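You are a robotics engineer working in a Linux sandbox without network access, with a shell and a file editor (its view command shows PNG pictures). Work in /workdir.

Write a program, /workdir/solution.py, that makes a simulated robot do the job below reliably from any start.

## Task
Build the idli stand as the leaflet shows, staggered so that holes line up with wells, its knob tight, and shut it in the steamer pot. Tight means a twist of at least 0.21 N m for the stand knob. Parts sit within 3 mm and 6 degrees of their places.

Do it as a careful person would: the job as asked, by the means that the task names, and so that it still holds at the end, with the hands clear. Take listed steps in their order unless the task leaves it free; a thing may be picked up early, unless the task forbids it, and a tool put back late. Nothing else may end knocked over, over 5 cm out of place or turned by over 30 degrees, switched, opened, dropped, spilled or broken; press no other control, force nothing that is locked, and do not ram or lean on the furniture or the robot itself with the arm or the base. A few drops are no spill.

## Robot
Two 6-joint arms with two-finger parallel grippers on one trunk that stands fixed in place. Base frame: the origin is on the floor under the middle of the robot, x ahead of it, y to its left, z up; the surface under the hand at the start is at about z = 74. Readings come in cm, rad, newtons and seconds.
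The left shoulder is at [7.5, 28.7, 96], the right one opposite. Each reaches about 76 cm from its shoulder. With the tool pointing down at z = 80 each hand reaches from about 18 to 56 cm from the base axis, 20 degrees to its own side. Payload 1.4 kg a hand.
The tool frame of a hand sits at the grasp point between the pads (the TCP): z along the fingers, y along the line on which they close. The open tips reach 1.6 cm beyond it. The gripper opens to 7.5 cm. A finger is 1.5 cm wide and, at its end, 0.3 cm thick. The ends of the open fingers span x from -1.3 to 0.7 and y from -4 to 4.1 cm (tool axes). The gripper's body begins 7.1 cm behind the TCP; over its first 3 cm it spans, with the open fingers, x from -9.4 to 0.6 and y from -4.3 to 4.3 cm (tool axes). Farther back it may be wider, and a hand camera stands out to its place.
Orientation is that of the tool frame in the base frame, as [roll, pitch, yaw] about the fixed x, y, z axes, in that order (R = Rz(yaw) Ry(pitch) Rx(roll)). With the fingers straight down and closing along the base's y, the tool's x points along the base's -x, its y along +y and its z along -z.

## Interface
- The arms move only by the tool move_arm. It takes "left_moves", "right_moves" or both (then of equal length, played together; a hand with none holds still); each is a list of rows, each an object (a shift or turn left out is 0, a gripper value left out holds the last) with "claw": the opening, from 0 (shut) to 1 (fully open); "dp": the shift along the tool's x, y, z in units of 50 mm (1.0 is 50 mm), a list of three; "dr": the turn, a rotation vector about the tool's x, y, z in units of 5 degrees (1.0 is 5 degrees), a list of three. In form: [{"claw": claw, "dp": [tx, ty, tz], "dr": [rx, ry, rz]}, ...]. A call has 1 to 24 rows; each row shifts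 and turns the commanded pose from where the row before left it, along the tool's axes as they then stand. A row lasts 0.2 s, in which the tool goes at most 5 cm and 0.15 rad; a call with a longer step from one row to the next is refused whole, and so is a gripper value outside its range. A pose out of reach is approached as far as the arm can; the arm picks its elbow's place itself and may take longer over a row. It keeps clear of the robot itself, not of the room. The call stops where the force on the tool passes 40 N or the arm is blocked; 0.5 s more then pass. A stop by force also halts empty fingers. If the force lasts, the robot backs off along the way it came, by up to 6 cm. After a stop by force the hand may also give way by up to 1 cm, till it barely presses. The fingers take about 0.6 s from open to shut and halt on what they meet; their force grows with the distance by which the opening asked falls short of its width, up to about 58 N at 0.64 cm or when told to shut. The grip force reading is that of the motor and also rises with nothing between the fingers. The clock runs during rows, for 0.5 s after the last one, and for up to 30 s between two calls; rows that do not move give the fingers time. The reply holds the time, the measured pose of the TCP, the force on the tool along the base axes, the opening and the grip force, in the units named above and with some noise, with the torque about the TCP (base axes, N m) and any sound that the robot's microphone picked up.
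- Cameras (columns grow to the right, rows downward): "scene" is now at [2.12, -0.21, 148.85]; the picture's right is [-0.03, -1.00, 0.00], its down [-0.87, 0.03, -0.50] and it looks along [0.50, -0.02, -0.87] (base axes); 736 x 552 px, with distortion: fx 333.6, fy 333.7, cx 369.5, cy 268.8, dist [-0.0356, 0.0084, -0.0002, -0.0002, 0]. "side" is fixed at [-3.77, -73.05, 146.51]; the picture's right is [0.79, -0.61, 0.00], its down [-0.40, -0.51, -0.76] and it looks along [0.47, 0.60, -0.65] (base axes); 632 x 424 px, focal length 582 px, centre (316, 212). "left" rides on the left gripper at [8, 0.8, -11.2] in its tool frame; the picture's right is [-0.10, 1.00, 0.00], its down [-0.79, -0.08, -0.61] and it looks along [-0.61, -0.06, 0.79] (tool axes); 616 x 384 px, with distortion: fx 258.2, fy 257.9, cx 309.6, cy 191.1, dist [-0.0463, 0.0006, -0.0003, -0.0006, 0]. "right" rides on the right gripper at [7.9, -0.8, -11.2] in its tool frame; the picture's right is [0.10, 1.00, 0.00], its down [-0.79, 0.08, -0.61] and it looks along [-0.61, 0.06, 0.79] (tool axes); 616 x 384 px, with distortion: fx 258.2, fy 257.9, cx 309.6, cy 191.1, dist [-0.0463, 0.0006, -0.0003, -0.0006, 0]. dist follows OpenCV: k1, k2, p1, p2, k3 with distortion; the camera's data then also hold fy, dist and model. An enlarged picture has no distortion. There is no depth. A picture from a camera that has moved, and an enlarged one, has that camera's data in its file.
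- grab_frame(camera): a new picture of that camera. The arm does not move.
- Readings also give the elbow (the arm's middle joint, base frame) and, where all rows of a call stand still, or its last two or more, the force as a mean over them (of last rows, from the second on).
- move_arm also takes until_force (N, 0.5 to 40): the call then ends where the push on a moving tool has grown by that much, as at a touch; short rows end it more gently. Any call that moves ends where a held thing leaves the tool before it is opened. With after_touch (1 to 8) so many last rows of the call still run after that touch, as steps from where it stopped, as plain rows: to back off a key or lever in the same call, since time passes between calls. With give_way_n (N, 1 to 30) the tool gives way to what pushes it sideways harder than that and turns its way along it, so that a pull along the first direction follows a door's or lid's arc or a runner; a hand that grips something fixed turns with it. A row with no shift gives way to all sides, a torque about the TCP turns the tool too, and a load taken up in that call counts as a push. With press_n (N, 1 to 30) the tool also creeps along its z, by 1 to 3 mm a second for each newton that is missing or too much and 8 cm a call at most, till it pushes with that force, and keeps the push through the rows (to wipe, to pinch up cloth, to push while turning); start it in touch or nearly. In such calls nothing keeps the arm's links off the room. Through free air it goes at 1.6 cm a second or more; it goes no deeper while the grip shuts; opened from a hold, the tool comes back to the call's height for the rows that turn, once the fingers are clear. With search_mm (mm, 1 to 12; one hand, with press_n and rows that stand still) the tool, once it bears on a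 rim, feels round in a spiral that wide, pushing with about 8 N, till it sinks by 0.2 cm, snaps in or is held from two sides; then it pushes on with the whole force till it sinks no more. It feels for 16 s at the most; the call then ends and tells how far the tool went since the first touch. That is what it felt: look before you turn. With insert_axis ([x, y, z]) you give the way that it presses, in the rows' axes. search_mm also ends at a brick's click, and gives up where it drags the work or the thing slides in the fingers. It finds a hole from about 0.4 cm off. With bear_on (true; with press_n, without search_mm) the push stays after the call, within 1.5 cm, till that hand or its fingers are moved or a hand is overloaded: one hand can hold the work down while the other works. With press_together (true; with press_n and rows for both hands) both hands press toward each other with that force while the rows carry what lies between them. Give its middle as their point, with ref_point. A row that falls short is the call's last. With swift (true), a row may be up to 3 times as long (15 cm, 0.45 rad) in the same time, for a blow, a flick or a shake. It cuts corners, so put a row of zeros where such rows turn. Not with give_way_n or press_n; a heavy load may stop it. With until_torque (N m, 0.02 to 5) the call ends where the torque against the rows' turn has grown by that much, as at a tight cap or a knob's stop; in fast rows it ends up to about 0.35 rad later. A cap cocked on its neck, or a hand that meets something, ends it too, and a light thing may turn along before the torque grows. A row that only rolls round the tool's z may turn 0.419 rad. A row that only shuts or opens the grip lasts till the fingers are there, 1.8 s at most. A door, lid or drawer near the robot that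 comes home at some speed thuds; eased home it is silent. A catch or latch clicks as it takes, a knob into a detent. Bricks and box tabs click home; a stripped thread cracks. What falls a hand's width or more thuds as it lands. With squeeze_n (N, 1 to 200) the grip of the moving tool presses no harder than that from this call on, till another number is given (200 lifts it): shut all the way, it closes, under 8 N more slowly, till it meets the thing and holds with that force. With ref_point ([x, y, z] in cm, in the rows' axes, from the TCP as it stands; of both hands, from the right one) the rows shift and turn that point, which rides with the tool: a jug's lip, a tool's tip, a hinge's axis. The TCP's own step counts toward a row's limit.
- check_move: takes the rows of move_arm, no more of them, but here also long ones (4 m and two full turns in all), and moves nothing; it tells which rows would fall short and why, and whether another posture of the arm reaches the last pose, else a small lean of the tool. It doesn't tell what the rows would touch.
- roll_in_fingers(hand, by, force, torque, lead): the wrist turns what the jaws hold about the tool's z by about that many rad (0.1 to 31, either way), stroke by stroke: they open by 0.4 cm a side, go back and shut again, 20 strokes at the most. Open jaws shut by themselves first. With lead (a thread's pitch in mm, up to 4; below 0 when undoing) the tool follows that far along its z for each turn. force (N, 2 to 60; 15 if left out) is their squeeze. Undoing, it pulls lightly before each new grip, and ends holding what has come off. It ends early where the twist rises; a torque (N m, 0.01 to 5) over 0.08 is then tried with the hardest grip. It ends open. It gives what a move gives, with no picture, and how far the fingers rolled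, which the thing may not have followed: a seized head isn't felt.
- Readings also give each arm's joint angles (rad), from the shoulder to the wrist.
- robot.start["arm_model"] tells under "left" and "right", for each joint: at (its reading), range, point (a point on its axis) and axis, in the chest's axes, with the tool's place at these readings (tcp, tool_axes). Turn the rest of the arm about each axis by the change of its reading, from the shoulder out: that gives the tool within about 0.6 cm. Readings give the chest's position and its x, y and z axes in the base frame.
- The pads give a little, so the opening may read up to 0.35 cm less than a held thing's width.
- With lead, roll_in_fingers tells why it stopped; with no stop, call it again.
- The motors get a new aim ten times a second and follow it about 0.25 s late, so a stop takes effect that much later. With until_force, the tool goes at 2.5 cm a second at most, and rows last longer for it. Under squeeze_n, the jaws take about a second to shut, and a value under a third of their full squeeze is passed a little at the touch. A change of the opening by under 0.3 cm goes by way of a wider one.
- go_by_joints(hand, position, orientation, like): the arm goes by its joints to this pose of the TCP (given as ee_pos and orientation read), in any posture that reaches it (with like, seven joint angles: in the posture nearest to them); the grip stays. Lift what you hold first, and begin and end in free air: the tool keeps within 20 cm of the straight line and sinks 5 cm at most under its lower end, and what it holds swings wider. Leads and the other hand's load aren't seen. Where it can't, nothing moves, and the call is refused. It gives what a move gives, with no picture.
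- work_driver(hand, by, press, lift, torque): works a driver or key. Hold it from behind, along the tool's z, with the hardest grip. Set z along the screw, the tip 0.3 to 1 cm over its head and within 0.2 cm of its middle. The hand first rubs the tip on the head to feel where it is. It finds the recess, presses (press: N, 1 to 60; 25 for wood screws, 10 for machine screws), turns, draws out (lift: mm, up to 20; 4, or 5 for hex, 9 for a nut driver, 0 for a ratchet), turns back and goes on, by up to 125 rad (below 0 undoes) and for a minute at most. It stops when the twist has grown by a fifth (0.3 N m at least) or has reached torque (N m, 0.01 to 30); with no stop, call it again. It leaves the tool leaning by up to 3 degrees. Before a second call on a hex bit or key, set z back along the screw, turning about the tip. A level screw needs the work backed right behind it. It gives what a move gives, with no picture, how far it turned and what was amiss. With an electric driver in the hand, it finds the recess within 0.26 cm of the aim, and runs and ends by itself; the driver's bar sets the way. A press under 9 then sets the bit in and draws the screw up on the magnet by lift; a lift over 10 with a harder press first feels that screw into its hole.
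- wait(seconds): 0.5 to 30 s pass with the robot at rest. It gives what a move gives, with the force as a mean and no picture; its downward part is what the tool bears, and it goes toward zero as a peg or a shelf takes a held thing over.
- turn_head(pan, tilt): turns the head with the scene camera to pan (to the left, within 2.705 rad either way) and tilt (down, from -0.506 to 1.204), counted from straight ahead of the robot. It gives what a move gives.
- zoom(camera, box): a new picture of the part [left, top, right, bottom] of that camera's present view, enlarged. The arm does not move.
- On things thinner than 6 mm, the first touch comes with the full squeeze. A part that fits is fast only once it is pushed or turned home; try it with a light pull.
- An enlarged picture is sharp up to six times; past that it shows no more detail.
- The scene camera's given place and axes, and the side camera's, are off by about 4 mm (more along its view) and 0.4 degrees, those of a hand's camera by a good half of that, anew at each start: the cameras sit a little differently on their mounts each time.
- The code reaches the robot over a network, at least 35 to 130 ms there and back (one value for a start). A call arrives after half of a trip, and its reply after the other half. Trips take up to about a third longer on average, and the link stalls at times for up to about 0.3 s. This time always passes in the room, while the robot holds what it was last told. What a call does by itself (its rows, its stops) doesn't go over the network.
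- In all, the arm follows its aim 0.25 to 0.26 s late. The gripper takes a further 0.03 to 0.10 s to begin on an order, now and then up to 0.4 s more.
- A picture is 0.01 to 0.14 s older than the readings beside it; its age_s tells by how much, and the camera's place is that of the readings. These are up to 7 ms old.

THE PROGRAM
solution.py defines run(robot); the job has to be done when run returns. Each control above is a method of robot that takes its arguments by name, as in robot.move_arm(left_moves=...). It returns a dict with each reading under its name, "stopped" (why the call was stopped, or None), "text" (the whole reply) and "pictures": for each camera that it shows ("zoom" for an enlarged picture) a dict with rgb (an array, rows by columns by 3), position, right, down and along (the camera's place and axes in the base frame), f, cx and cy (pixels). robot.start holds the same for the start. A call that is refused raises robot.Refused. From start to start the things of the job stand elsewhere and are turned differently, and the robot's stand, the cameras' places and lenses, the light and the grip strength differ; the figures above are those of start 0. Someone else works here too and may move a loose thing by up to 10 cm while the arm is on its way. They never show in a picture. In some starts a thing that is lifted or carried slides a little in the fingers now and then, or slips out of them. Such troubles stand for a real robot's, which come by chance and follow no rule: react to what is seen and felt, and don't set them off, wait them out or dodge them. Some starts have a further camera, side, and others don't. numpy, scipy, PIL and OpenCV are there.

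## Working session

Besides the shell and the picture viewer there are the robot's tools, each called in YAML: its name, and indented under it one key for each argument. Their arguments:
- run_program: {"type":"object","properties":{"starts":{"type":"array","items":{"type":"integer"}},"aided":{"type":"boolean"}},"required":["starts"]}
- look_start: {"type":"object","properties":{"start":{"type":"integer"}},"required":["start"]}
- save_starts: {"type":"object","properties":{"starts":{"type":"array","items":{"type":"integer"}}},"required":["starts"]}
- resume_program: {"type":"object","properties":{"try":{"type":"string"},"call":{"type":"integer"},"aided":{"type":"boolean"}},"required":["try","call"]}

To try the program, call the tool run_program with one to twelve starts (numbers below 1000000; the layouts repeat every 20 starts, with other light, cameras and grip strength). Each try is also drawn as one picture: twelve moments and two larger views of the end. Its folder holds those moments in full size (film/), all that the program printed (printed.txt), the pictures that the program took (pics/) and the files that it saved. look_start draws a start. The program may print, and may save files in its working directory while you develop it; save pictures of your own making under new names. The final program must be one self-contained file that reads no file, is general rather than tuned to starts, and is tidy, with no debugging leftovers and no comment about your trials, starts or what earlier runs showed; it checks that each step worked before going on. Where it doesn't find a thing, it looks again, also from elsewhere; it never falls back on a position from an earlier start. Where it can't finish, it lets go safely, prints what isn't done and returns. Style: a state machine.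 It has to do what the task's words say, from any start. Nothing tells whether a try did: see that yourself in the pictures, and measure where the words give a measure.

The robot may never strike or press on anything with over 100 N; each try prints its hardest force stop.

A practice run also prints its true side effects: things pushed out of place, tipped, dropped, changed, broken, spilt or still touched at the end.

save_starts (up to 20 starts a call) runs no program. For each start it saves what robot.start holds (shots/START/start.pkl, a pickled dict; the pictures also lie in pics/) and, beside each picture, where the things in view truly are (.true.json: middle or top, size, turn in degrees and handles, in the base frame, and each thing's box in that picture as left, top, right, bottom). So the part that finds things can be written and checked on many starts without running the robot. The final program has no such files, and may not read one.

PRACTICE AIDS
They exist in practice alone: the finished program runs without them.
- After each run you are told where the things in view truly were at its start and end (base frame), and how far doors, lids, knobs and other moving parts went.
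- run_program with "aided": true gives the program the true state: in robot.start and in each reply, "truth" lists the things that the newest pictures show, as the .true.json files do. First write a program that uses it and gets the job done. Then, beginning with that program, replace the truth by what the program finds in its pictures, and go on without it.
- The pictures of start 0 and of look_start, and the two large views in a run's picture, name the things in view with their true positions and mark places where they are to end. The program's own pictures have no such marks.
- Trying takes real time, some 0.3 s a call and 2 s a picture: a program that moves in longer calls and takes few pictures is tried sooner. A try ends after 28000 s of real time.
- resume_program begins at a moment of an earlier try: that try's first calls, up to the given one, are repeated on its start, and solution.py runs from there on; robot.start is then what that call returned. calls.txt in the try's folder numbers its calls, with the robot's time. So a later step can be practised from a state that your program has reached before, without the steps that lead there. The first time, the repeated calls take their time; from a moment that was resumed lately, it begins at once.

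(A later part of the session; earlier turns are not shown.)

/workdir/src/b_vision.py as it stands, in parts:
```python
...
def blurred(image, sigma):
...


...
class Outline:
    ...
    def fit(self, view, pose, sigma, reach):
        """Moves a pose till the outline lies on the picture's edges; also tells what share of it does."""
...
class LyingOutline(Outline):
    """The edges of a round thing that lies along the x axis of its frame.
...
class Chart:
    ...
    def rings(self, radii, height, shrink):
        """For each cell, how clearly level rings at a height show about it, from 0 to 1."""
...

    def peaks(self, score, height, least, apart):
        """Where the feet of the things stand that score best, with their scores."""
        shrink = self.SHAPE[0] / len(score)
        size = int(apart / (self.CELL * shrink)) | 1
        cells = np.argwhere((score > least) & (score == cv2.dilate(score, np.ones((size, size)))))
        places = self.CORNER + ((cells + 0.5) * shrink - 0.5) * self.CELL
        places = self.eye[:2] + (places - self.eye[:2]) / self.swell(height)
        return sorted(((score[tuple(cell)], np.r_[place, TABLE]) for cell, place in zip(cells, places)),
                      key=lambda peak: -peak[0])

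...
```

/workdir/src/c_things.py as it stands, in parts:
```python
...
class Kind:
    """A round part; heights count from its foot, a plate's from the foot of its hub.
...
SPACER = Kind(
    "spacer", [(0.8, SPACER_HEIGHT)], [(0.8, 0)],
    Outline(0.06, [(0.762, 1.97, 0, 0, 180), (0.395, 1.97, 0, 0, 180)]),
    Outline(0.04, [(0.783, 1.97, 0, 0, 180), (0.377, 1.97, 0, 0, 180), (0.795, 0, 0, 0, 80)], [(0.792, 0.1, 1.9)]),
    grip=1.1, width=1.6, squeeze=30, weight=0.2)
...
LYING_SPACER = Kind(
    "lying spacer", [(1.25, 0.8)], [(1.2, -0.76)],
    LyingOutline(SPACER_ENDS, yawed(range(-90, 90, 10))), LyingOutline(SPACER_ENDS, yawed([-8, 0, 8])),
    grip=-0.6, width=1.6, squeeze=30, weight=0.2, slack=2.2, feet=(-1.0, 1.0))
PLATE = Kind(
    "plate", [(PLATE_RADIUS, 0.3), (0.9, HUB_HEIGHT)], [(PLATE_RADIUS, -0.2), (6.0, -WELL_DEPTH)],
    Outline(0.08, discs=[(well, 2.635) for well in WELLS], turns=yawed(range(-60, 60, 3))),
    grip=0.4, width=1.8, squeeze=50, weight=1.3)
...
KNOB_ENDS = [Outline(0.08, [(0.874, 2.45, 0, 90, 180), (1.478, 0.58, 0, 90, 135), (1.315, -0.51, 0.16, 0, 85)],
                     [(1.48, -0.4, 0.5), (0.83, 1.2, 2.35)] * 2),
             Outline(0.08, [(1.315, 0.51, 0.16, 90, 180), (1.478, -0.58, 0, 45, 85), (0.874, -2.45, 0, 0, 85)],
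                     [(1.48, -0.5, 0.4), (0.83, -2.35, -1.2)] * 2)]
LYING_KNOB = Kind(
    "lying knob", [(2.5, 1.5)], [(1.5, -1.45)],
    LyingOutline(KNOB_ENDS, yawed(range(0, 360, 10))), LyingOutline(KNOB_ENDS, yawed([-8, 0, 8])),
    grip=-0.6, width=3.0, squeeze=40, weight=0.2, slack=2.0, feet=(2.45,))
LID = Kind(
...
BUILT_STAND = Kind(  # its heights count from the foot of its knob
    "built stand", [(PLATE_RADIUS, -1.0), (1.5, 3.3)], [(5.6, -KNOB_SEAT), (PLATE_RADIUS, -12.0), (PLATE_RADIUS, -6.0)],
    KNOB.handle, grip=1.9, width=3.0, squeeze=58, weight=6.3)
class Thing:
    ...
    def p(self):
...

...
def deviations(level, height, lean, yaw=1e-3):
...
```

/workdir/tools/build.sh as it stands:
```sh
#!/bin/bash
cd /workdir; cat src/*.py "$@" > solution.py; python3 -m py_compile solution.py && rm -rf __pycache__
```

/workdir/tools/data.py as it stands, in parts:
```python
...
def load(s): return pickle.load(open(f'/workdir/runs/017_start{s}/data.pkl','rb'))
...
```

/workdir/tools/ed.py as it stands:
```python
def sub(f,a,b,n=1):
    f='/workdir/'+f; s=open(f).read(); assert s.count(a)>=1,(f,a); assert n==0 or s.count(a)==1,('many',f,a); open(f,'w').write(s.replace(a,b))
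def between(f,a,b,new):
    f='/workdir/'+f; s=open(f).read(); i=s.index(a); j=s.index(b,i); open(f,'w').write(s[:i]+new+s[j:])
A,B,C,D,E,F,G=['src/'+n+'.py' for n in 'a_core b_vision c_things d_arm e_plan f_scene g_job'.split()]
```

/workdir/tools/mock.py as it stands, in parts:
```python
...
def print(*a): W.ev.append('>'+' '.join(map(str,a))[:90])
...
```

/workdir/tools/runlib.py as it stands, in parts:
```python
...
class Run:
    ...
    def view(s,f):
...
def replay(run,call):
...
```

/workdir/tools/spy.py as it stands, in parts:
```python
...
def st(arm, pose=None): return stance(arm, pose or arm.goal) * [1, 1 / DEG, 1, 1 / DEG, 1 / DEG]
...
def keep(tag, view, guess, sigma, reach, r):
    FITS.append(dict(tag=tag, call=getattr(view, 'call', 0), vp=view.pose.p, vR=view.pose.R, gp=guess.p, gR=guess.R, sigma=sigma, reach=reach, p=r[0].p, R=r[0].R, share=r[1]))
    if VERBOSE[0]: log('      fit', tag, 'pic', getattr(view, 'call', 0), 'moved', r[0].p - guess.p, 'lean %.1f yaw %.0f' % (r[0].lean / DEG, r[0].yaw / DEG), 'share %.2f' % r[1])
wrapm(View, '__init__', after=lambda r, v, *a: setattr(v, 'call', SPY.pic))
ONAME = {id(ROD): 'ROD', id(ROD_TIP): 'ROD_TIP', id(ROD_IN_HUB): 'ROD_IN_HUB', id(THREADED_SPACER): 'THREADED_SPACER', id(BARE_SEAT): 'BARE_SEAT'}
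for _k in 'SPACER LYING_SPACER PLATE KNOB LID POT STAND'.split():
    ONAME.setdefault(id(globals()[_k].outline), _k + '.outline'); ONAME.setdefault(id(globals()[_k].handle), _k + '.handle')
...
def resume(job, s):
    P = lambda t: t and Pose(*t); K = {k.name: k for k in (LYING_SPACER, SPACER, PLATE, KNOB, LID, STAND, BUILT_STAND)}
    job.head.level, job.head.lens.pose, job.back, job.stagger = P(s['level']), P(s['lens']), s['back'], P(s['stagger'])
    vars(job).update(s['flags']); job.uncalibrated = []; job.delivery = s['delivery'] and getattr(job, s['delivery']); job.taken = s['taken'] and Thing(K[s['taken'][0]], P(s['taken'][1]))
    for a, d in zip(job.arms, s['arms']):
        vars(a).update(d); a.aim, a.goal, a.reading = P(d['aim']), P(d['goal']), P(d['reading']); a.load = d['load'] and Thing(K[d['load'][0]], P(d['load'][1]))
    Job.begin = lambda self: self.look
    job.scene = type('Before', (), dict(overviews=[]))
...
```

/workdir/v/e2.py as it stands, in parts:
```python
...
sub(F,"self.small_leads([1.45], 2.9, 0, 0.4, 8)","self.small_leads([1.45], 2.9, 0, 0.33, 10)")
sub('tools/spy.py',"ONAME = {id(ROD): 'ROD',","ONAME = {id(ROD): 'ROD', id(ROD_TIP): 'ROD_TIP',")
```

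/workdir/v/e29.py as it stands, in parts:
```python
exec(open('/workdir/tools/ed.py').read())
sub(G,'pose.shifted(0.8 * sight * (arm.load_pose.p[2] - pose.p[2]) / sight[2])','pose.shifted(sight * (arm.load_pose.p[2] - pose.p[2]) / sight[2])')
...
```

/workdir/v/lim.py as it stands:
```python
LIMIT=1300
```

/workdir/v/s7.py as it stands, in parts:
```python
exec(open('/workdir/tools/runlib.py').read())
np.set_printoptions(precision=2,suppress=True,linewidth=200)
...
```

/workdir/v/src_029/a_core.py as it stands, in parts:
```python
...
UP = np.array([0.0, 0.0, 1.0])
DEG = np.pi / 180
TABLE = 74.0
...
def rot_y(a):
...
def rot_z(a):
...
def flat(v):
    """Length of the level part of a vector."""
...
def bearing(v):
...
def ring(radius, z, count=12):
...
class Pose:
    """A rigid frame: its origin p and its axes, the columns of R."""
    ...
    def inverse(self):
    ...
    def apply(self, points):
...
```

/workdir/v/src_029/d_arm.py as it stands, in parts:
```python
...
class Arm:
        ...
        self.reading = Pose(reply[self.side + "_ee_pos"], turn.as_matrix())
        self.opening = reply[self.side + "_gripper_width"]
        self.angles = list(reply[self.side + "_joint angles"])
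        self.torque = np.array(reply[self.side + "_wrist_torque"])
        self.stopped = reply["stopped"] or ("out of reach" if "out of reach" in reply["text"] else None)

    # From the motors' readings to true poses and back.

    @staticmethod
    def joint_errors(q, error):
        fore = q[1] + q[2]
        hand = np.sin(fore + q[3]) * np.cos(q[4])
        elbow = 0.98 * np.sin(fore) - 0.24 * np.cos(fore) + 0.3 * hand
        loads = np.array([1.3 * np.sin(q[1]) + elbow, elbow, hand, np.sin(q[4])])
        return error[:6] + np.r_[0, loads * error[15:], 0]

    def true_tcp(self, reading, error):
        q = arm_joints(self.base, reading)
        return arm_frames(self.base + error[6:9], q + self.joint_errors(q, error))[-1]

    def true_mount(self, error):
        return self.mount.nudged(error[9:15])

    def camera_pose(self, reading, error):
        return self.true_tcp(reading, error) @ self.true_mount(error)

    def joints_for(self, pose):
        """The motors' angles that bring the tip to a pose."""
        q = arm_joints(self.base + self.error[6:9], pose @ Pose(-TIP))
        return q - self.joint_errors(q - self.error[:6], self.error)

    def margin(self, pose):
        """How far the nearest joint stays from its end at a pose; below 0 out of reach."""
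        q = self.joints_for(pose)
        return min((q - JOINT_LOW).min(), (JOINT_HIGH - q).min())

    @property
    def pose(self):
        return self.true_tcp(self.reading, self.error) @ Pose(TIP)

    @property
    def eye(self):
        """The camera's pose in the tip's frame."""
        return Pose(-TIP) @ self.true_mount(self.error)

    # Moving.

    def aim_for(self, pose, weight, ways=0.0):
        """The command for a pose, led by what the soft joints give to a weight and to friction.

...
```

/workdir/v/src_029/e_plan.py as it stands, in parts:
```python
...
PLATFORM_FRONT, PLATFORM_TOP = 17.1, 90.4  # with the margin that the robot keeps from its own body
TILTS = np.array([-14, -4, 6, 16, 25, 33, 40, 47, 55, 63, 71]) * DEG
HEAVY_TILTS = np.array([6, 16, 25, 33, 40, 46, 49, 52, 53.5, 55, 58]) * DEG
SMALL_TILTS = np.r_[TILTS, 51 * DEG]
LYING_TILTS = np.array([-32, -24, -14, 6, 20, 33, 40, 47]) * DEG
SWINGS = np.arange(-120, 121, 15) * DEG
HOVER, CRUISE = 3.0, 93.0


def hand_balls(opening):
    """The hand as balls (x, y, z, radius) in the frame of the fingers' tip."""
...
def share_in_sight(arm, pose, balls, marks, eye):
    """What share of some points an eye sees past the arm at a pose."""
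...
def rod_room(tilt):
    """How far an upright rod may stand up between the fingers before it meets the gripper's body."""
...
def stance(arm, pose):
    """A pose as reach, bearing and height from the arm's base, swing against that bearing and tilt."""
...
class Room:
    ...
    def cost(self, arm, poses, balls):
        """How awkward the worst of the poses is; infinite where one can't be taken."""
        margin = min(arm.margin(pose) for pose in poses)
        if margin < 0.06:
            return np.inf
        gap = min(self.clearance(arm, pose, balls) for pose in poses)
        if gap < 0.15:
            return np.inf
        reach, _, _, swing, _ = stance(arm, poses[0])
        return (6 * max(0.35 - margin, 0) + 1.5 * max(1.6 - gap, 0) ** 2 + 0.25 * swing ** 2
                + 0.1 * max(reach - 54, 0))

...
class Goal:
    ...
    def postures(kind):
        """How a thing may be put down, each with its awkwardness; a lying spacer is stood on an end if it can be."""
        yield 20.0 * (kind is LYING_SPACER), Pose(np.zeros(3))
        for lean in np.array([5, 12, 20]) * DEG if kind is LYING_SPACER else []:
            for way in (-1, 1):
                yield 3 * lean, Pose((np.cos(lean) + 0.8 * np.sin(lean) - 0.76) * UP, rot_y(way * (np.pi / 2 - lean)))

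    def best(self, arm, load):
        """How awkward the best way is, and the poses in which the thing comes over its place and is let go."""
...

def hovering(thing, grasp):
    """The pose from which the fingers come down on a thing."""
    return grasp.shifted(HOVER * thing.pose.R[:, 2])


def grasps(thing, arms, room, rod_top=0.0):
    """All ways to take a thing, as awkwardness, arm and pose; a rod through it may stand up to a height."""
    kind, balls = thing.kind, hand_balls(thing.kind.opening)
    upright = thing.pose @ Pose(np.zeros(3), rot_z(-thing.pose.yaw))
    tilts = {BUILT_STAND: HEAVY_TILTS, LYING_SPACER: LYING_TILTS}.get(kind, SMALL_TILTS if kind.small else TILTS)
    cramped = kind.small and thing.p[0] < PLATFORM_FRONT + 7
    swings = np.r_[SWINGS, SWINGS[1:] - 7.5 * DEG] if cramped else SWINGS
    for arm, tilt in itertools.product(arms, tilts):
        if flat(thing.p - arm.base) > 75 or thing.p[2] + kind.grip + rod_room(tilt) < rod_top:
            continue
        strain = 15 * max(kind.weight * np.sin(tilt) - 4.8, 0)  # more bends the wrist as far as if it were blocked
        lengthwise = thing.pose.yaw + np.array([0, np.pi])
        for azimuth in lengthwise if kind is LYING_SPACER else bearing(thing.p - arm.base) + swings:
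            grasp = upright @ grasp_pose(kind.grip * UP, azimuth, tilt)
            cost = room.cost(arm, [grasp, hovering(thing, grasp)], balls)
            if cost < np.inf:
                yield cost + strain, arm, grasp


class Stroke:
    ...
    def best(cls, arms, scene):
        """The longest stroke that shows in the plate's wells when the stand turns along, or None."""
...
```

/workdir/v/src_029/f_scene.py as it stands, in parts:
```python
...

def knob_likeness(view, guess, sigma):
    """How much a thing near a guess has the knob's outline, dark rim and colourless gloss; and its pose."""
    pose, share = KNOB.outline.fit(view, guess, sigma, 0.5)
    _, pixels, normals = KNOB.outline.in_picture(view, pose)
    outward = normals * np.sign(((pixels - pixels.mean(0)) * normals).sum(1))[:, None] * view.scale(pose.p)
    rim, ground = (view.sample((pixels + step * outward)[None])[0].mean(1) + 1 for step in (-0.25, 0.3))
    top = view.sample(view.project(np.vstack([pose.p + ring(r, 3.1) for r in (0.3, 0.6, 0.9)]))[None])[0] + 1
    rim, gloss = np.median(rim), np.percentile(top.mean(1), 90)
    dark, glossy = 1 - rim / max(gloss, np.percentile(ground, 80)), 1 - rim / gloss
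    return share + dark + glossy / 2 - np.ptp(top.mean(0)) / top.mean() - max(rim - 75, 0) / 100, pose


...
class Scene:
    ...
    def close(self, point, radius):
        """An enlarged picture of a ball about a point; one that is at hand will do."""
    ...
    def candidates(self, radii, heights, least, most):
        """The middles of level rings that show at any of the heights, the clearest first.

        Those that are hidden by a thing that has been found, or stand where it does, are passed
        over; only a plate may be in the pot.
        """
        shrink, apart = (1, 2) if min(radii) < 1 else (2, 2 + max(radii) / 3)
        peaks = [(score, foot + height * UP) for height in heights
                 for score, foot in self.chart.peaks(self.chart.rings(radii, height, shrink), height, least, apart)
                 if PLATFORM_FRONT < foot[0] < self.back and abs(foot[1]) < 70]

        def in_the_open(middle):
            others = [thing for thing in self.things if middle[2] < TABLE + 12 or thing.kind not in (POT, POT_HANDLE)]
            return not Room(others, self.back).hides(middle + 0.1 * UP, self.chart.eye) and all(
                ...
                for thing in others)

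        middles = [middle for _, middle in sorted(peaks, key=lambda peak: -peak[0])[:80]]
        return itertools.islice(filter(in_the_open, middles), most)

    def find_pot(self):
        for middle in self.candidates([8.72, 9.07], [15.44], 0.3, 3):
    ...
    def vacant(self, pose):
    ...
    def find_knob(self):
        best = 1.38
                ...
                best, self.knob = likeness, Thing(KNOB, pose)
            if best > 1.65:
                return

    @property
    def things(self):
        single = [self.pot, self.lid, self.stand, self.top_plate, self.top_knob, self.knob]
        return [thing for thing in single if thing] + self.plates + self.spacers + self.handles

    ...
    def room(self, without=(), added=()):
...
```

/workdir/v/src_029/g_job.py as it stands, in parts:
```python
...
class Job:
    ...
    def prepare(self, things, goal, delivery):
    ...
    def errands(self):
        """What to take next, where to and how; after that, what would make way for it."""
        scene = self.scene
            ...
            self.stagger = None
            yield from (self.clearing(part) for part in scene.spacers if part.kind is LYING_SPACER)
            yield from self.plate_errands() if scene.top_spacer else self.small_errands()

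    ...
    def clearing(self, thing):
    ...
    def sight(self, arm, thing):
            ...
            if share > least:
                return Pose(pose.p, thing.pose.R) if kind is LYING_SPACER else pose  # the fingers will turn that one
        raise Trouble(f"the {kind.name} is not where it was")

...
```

View /workdir/v/a.png

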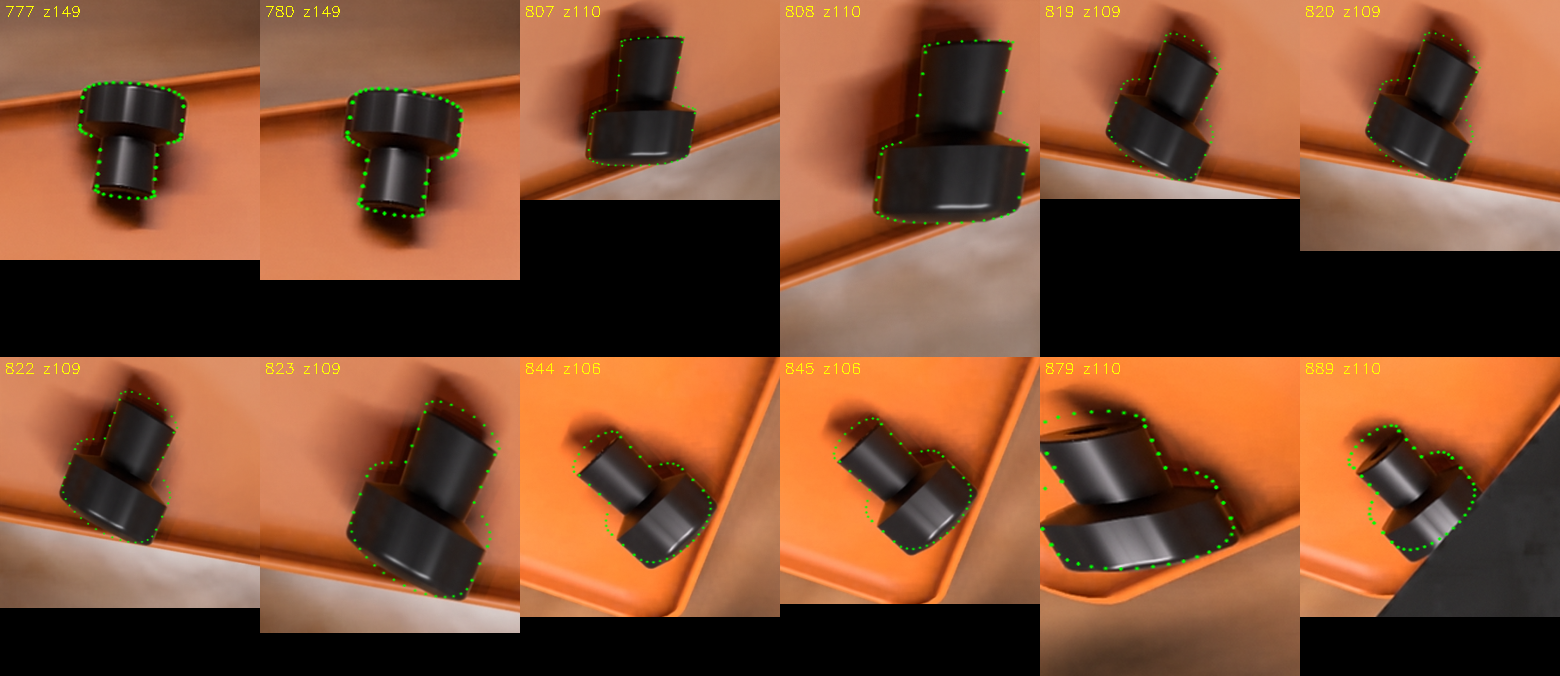

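```bash
cd /workdir && python3 - <<'EOF'
exec(open('/workdir/tools/ed.py').read())
sub(C,'''    LyingOutline(KNOB_ENDS, yawed(range(0, 360, 10))), LyingOutline(KNOB_ENDS, yawed([-8, 0, 8])),
''','''    LyingOutline(KNOB_ENDS, [turn @ Pose(np.zeros(3), rot_y(droop * DEG))
                             for turn in yawed(range(0, 360, 10)) for droop in (0, 18)]),
    LyingOutline(KNOB_ENDS, yawed([-8, 0, 8])),
''')
sub(C,'LYING_KNOB = Kind(\n','LYING_KNOB = Kind(  # it rests on the rim of its head, or droops onto its stem as well\n')
sub(E,'''        """How a thing may be put down, each with its awkwardness; a lying spacer is stood on an end if it can be."""
        yield 20.0 * (kind is LYING_SPACER), Pose(np.zeros(3))
        for lean in np.array([5, 12, 20]) * DEG if kind is LYING_SPACER else []:
            for way in (-1, 1):
                yield 3 * lean, Pose((np.cos(lean) + 0.8 * np.sin(lean) - 0.76) * UP, rot_y(way * (np.pi / 2 - lean)))
''','''        """How a thing may be put down, each with its awkwardness; a lying part is stood on an end if it can be."""
        yield 20.0 * bool(kind.feet), Pose(np.zeros(3))
        for foot, lean in itertools.product(kind.feet, np.array([5, 12, 20]) * DEG):
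            height = abs(foot) * np.cos(lean) + 0.8 * np.sin(lean) + kind.hull[:, 2].min()
            yield 3 * lean * foot ** 2, Pose(height * UP, rot_y(np.copysign(np.pi / 2 - lean, foot)))
''')
sub(E,'''    tilts = {BUILT_STAND: HEAVY_TILTS, LYING_SPACER: LYING_TILTS}.get(kind, SMALL_TILTS if kind.small else TILTS)
    cramped = kind.small and thing.p[0] < PLATFORM_FRONT + 7
    swings = np.r_[SWINGS, SWINGS[1:] - 7.5 * DEG] if cramped else SWINGS
''','''    tilts, swings = HEAVY_TILTS if kind is BUILT_STAND else LYING_TILTS if kind.feet else TILTS, SWINGS
    if kind.small and thing.p[0] < PLATFORM_FRONT + 7:
        tilts, swings = np.union1d(tilts, CRAMPED_TILTS), np.r_[SWINGS, SWINGS[1:] - 7.5 * DEG]
''')
sub(E,'lengthwise if kind is LYING_SPACER else','lengthwise if kind.feet else')
sub(E,'SMALL_TILTS = np.r_[TILTS, 51 * DEG]\n','CRAMPED_TILTS = np.array([-32, -24, 51]) * DEG\n')
sub(E,'LYING_TILTS = np.array([-32, -24, -14, 6, 20, 33, 40, 47]) * DEG','LYING_TILTS = np.array([-42, -32, -24, -14, 6, 20, 33, 40, 47, 55, 63]) * DEG')
sub(G,'for part in scene.spacers if part.kind is LYING_SPACER)','for part in scene.small_parts if part.kind.feet)')
sub(G,'Pose(pose.p, thing.pose.R) if kind is LYING_SPACER else pose  # the fingers will turn that one','Pose(pose.p, thing.pose.R) if kind.feet else pose  # the fingers will turn a lying part')
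sub(F,'''def knob_likeness(''','''def lying_knob_at(view, guess):
    """The knob on its side near a guess, known by its outline and by being dark all along, or None."""
    pose, share = LYING_KNOB.outline.fit(view, guess, deviations(0.5, 0.05, 0.03, 0.1), 1.6)
    head, stem = (np.median(view.grey(pose.apply([[x, y, 0] for y in np.linspace(-width, width, 9)])))
                  for x, width in ((0, 1.2), (1.7, 0.65)))
    ground = np.median(view.grey(pose.apply(ring(3.2, -1.4, 24) + [0.8, 0, 0])))
    return Thing(LYING_KNOB, pose) if share > 0.5 and max(head, stem) < min(90, 0.7 * ground) else None


def knob_likeness(''')
sub(F,'''        peaks = [(score, foot + height * UP) for height in heights
                 for score, foot in self.chart.peaks(self.chart.rings(radii, height, shrink), height, least, apart)
                 if PLATFORM_FRONT < foot[0] < self.back and abs(foot[1]) < 70]

        def in_the_open(middle):''','''        return self.in_the_open([(score, foot + height * UP) for height in heights for score, foot in
                                 self.chart.peaks(self.chart.rings(radii, height, shrink), height, least, apart)], most)

    def in_the_open(self, peaks, most):
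        """The best of some scored points on the work surface.

        Those that are hidden by a thing that has been found, or stand where it does, are passed
        over; only a plate may be in the pot.
        """
        def unclaimed(middle):''')
sub(F,'''        """The middles of level rings that show at any of the heights, the clearest first.

        Those that are hidden by a thing that has been found, or stand where it does, are passed
        over; only a plate may be in the pot.
        """
''','''        """The middles of level rings that show at any of the heights, the clearest first."""
''')
sub(F,'''        middles = [middle for _, middle in sorted(peaks, key=lambda peak: -peak[0])[:80]]
        return itertools.islice(filter(in_the_open, middles), most)
''','''        middles = [middle for _, middle in sorted(peaks, key=lambda peak: -peak[0])
                   if PLATFORM_FRONT < middle[0] < self.back and abs(middle[1]) < 70]
        return itertools.islice(filter(unclaimed, middles[:80]), most)
''')
sub(F,'''            if best > 1.65:
                return
''','''            if best > 1.65:
                return
        if not self.knob:
            blots = [(score, foot + 1.7 * UP) for score, foot in self.chart.peaks(self.chart.blots(), 1.7, 0.25, 3)]
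            lying = (lying_knob_at(self.close(middle, 4.5), Pose(middle)) for middle in self.in_the_open(blots, 4))
            self.knob = next((knob for knob in lying if knob and self.vacant(knob.pose)), None)
''')
sub(B,'''    def peaks(self, score''','''    def blots(self):
        """For every other cell, how much darker a patch 2 cm wide about it is than its surroundings, up to 1."""
        grey = cv2.resize(self.rgb, None, fx=0.5, fy=0.5, interpolation=cv2.INTER_AREA).mean(2)
        patch = blurred(grey, 3)
        ground = cv2.morphologyEx(patch, cv2.MORPH_CLOSE, cv2.getStructuringElement(cv2.MORPH_ELLIPSE, (29, 29)))
        return (1 - (patch + 5) / (ground + 5)) * (patch < 100) + (100 - patch) / 1000

    def peaks(self, score''')
for t in ('tools/spy.py','tools/runlib.py'):
    sub(t,'(LYING_SPACER,'+(' SPACER' if 'spy' in t else 'SPACER'),'(LYING_KNOB, LYING_SPACER,'+(' SPACER' if 'spy' in t else 'SPACER'))
sub('tools/spy.py',"'SPACER LYING_SPACER PLATE","'SPACER LYING_SPACER LYING_KNOB PLATE")
EOF
tools/build.sh v/lim.py tools/spy.py; cat > v/s8.py <<'EOF'
exec(open('/workdir/tools/runlib.py').read())
np.set_printoptions(precision=2,suppress=True,linewidth=200)
_f=lying_knob_at
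def lying_knob_at(view,guess):
    r=_f(view,guess); pose,share=LYING_KNOB.outline.fit(view, guess, deviations(0.5, 0.05, 0.03, 0.1), 1.6)
    head, stem = (np.median(view.grey(pose.apply([[x, y, 0] for y in np.linspace(-width, width, 9)]))) for x, width in ((0, 1.2), (1.7, 0.65)))
    print('     lying?',guess.p,'share %.2f'%share,'head %.0f stem %.0f ground %.0f'%(head,stem,np.median(view.grey(pose.apply(ring(3.2, -1.4, 24) + [0.8, 0, 0])))),bool(r)); return r
for n in sys.argv[1:]:
  R=Run(n)
  for c in sorted(R.dev['states'])[-5:]:
    j=replay(R,c); k=j.scene.knob
    print(c,k and (k.kind.name,k.p,'yaw %.0f pitch %.0f'%(k.pose.yaw/DEG,np.arcsin(-k.pose.R[2,0])/DEG)))
  j.searched=False; j.setbacks=0
  for e in j.errands():
    if j.prepare(*e):
        t,arm,g,path=j.plan; load=Thing(t.kind,g.inverse()@t.pose); b=e[1].best(arm,load)
        print('plan',t.kind.name,j.delivery.__name__,arm.side,stance(arm,g)*[1,1/DEG,1,1/DEG,1/DEG],'cost %.1f'%b[0],b[2].p,'lean',b[2].lean/DEG,stance(arm,b[2]@load.pose.inverse())*[1,1/DEG,1,1/DEG,1/DEG]); break
EOF
python3 v/s8.py 029_start198 029_start181
```

```text
     lying? [ 38.02 -29.67  75.7 ] share 0.74 head 40 stem 35 ground 141 True
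547 ('lying knob', array([ 38.65, -29.69,  75.72]), 'yaw 165 pitch 18')
     lying? [ 38.02 -29.67  75.7 ] share 0.68 head 37 stem 35 ground 140 True
593 ('lying knob', array([ 38.67, -29.67,  75.72]), 'yaw 166 pitch 18')
     lying? [ 38.02 -29.67  75.7 ] share 0.63 head 36 stem 34 ground 138 True
635 ('lying knob', array([ 38.66, -29.64,  75.73]), 'yaw 167 pitch 18')
     lying? [ 45.05 -36.51  75.7 ] share 0.40 head 16 stem 16 ground 47 False
     lying? [ 38.02 -29.67  75.7 ] share 0.69 head 37 stem 33 ground 138 True
768 ('lying knob', array([ 38.66, -29.67,  75.73]), 'yaw 166 pitch 18')
     lying? [ 38.02 -29.67  75.7 ] share 0.65 head 36 stem 34 ground 137 True
896 ('lying knob', array([ 38.66, -29.65,  75.74]), 'yaw 166 pitch 18')
plan lying knob set_aside right [ 32.53   0.66  75.06 -14.2   37.9 ] cost 20.0 [ 35.05 -28.95  75.45] lean 0.0 [28.73  2.05 74.85 -0.   20.  ]
386 ('knob', array([ 20.46, -30.21,  74.2 ]), 'yaw -0 pitch -0')
404 ('knob', array([ 20.46, -30.21,  74.2 ]), 'yaw -0 pitch -0')
420 ('knob', array([ 20.47, -30.22,  74.2 ]), 'yaw -0 pitch -0')
480 ('knob', array([ 20.46, -30.21,  74.2 ]), 'yaw -0 pitch -0')
540 ('knob', array([ 20.46, -30.21,  74.2 ]), 'yaw -0 pitch -0')
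plan knob set_aside right [ 13.72  -1.62  76.33  15.82 -31.99] cost 0.3 [28.05 -8.95 74.  ] lean 0.0 [ 30.11  42.45  76.13  61.25 -32.  ]
```

```bash
cd /workdir && cat > v/s9.py <<'EOF'
exec(open('/workdir/tools/runlib.py').read())
np.set_printoptions(precision=1,suppress=True,linewidth=200)
rng=np.random.default_rng(1); KIND=LYING_KNOB if sys.argv[1]=='k' else LYING_SPACER
for n in sys.argv[2:]:
  R=Run(n); st=sorted(R.dev['states']); j=replay(R,st[-1] if '198' in n else st[6]); sc=j.scene; j.setbacks=0
  for a in j.arms: a.load=None
  for trial in range(7):
    while True:
        p=np.r_[rng.uniform(22,56),rng.uniform(-40,5),TABLE+0.2-KIND.hull[:,2].min()]
        if all(flat(p-t.p)>t.kind.radius+3 for t in sc.things if t is not sc.knob): break
    pose=Pose(p,rot_z(rng.uniform(0,6.3))@rot_y(rng.choice([0,18])*DEG*(KIND is LYING_KNOB)))
    if trial==0 and '198' in n and KIND is LYING_KNOB: pose=sc.knob.pose
    out='%s yaw %.0f:'%(pose.p[:2],pose.yaw/DEG)
    for k in range(5):
        sc.knob=Thing(KIND,pose); e=j.clearing(sc.knob)
        if not j.prepare(*e): out+=' NONE'; break
        t,arm,g,path=j.plan; load=Thing(t.kind,g.inverse()@t.pose); b=e[1].best(arm,load); pose=b[2]
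        out+=' %s t%.0f->%s t%.0f lean %.0f |'%(arm.side[0],stance(arm,g)[4]/DEG,pose.p[:2],stance(arm,b[2]@load.pose.inverse())[4]/DEG,pose.lean/DEG)
        if pose.lean>1: break
    print(n[-3:],out,flush=True)
EOF
python3 v/s9.py k 029_start198 029_start190 029_start199
```

```text
198 [ 38.7 -29.6] yaw 166: r t38->[ 35.  -28.9] t20 lean 0 | r t20->[ 35.  -25.9] t20 lean 0 | r t20->[ 35.  -28.9] t20 lean 0 | r t20->[ 35.  -25.9] t20 lean 0 | r t20->[ 35.  -28.9] t20 lean 0 |
198 [ 32.6 -21. ] yaw -61: r t37->[ 33. -15.] t-30 lean 85 |
198 [ 35.9 -15.3] yaw 10: r t45->[ 33. -14.] t-22 lean 85 |
198 [ 40.3 -25.2] yaw -75: r t29->[ 36.  -24.9] t-38 lean 85 |
198 [ 32.3 -19.6] yaw 48: r t47->[ 33. -15.] t-38 lean 85 |
198 [ 28.9 -28.2] yaw -89: r t-42->[ 34.  -27.9] t43 lean 85 |
198 [ 31.5 -18.2] yaw -6: r t15->[ 33. -15.] t-45 lean 78 |
190 [ 25.9 -11.9] yaw -80: r t-24->[30.1 -5. ] t43 lean 85 |
190 [ 23.3 -16.2] yaw 166: r t-32->[30.1 -5. ] t53 lean 85 |
190 [ 42.2 -28.3] yaw -57: r t-42->[34. -5.] t43 lean 85 |
190 [ 39.3 -17. ] yaw -88: r t6->[ 35.  -16.9] t6 lean 0 | r t33->[ 35.  -19.9] t33 lean 0 | r t20->[ 35.  -16.9] t20 lean 0 | r t20->[ 35.  -19.9] t20 lean 0 | r t20->[ 35.  -16.9] t20 lean 0 |
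190 [24.8 -1.5] yaw -49: l t-14->[29.1  0.1] t-14 lean 0 | l t47->[29.1  3.1] t-38 lean 85 |
190 [ 29.3 -11.2] yaw -69: r t-24->[30.1 -5. ] t43 lean 85 |
190 [ 27.1 -18.3] yaw -37: r t-12->[ 34.  -17.9] t6 lean 0 | r t40->[ 35. -15.] t-45 lean 85 |
199 [ 36.4 -13.5] yaw 9: l t-32->[32. -6.] t53 lean 85 |
199 [30.3 -5.4] yaw 76: r t37->[28.1 -2.9] t-30 lean 85 |
199 [ 34.8 -25.7] yaw -110: r t-32->[ 31.1 -37.9] t-14 lean 0 | r t40->[ 28.1 -37.9] t-45 lean 85 |
199 [ 35.5 -39.7] yaw 95: r t6->[ 31.1 -38.9] t6 lean 0 | r t6->[ 28.1 -37.9] t6 lean 0 | r t-32->[ 31.1 -37.9] t46 lean 78 |
199 [ 36.3 -35.2] yaw -131: r t-32->[ 31.1 -37.9] t-14 lean 0 | r t40->[ 28.1 -37.9] t-45 lean 85 |
199 [36.7 -1. ] yaw -132: l t40->[33.  -1.9] t-45 lean 85 |
199 [ 30.7 -36.7] yaw 93: r t-24->[ 31.1 -39.9] t43 lean 85 |
```

```bash
cd /workdir && python3 - <<'EOF'
exec(open('/workdir/tools/ed.py').read())
sub(E,'''        if margin < 0.06:
            return np.inf
''','''        if margin < 0.06 or any(pose.R[2, 0] > np.sin(37 * DEG) for pose in poses):  # the gripper's body hangs too low
            return np.inf
''')
between(E,'    @staticmethod\n    def postures','def hovering(','''    @staticmethod
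    def postures(kind, outward):
        """How a thing may be put down, each with its awkwardness.

        A lying part is stood on an end if it can be, or else laid with its foot pointing outward.
        """
        yield (LYING_COST + 6 * (1 - np.cos(outward)) * (len(kind.feet) == 1) if kind.feet else 0.0), Pose(np.zeros(3))
        for foot, lean in itertools.product(kind.feet, np.array([5, 12, 20]) * DEG):
            height = abs(foot) * np.cos(lean) + 0.8 * np.sin(lean) + kind.hull[:, 2].min()
            yield 3 * lean * foot ** 2, Pose(height * UP, rot_y(np.copysign(np.pi / 2 - lean, foot)))

    def ways(self, arm, load, point):
        """How awkward each way to a point is, and the poses in which the thing comes over it and is let go."""
        tip, balls, outward = load.pose.inverse(), hand_balls(load.kind.opening), bearing(point - arm.base)
        drop = max(self.rod_top - rod_room(np.arccos(-tip.R[2, 2])) - point[2] - tip.p[2], 0)
        for yaw in outward + np.pi / 2 - bearing(tip.R[:, 1]) + SWINGS if self.yaws is None else self.yaws:
            for cost, posture in self.postures(load.kind, outward - yaw):
                over, end = (Pose(point + height * UP, rot_z(yaw)) @ posture for height in (self.rise, drop))
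                poses = [end, over] + [Pose(point, rot_z(yaw + self.twist))] * bool(self.twist)
                cost += self.room.cost(arm, [pose @ tip for pose in poses], balls)
                if cost < np.inf and self.marks is not None:
                    cost += 8 * (1 - share_in_sight(arm, over @ tip, balls, self.marks, self.eye)) ** 2
                yield cost + 0.4 * drop + 2 * max(drop - 3, 0), over, end

    def best(self, arm, load):
        best = np.inf, None, None
        for point in self.points:
            best = min([best, *self.ways(arm, load, point)], key=lambda way: way[0])
            if best[0] < (LYING_COST if load.kind.feet else np.inf):
                break
        return best


''')
sub(E,'HOVER, CRUISE = 3.0, 93.0\n','HOVER, CRUISE = 3.0, 93.0\nLYING_COST = 20.0\n')
EOF
tools/build.sh v/lim.py tools/spy.py; time python3 v/s9.py k 029_start198 029_start190 029_start199; python3 v/s9.py s 029_start190
```

```text
198 [ 38.7 -29.6] yaw 166: r t24->[ 36.  -26.9] t6 lean 0 | r t-32->[ 36.  -29.9] t53 lean 85 |
198 [ 32.6 -21. ] yaw -61: r t37->[ 33. -15.] t-30 lean 85 |
198 [ 35.9 -15.3] yaw 10: r t45->[ 33. -14.] t-22 lean 85 |
198 [ 40.3 -25.2] yaw -75: r t29->[ 36.  -24.9] t-31 lean 78 |
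198 [ 32.3 -19.6] yaw 48: r t47->[ 33. -15.] t-31 lean 78 |
198 [ 28.9 -28.2] yaw -89: r t-32->[ 34.  -27.9] t53 lean 85 |
198 [ 31.5 -18.2] yaw -6: r t15->[ 33. -15.] t-37 lean 70 |
190 [ 25.9 -11.9] yaw -80: r t-24->[30.1 -5. ] t43 lean 85 |
190 [ 23.3 -16.2] yaw 166: r t-32->[30.1 -5. ] t53 lean 85 |
190 [ 42.2 -28.3] yaw -57: NONE
190 [ 39.3 -17. ] yaw -88: r t6->[ 34.  -16.9] t6 lean 0 | r t-32->[ 35.  -19.9] t53 lean 85 |
190 [24.8 -1.5] yaw -49: l t-14->[29.1  0.1] t-14 lean 0 | l t47->[29.1  3.1] t-31 lean 78 |
190 [ 29.3 -11.2] yaw -69: r t-24->[30.1 -5. ] t43 lean 85 |
190 [ 27.1 -18.3] yaw -37: r t-12->[29.1 -2.9] t6 lean 0 | r t33->[29.1  0.1] t-37 lean 70 |
199 [ 36.4 -13.5] yaw 9: r t47->[32. -6.] t-31 lean 78 |
199 [30.3 -5.4] yaw 76: r t37->[28.1 -2.9] t-30 lean 85 |
199 [ 34.8 -25.7] yaw -110: r t-32->[ 28.1 -37.9] t-14 lean 0 | r t-14->[29.1 -6. ] t-14 lean 0 | r t-14->[29.1 -2.9] t-14 lean 0 | r t33->[32.  -1.9] t-37 lean 70 |
199 [ 35.5 -39.7] yaw 95: r t-24->[ 26.1 -38.9] t-24 lean 0 | r t-14->[ 29.1 -38.9] t-14 lean 0 | r t-14->[ 26.1 -36.9] t-14 lean 0 | r t-14->[ 28.1 -39.9] t-14 lean 0 | r t-14->[ 26.1 -36.9] t-14 lean 0 |
199 [ 36.3 -35.2] yaw -131: r t-32->[ 29.1 -39.9] t-14 lean 0 | r t-14->[ 26.1 -37.9] t-14 lean 0 | r t-14->[28.1 -5. ] t-14 lean 0 | r t-14->[29.1 -1.9] t-14 lean 0 | r t33->[29.1 -5. ] t-37 lean 70 |
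199 [36.7 -1. ] yaw -132: l t33->[33.  -1.9] t-37 lean 70 |
199 [ 30.7 -36.7] yaw 93: r t-24->[ 31.1 -39.9] t43 lean 85 |
190 [26.9  2.7] yaw 113: l t40->[30.1  3.1] t-30 lean 70 |
190 [33.2 -4.5] yaw 109: r t-32->[30.1 -5. ] t38 lean 70 |
190 [30.9 -6.2] yaw 101: r t-32->[33. -4.] t38 lean 70 |
190 [ 25.9 -11.9] yaw -80: r t-32->[29.1 -5. ] t38 lean 70 |
190 [ 23.3 -16.2] yaw 166: r t-32->[29.1 -5. ] t38 lean 70 |
190 [ 42.2 -28.3] yaw -57: r t-32->[ 53.1 -41.9] t38 lean 70 |
190 [ 39.3 -17. ] yaw -88: l t33->[35. -5.] t-37 lean 70 |
real	1m14.346s
user	1m14.965s
sys	0m0.447s
```

```bash
cd /workdir; ls; wc -l src/*; cat tools/build.sh
```

```text
pics
runs
shots
solution.py
src
start0
tools
v
   163 src/a_core.py
   321 src/b_vision.py
   115 src/c_things.py
   267 src/d_arm.py
   326 src/e_plan.py
   353 src/f_scene.py
   731 src/g_job.py
  2276 total
#!/bin/bash
cd /workdir; cat src/*.py "$@" > solution.py; python3 -m py_compile solution.py && rm -rf __pycache__
```

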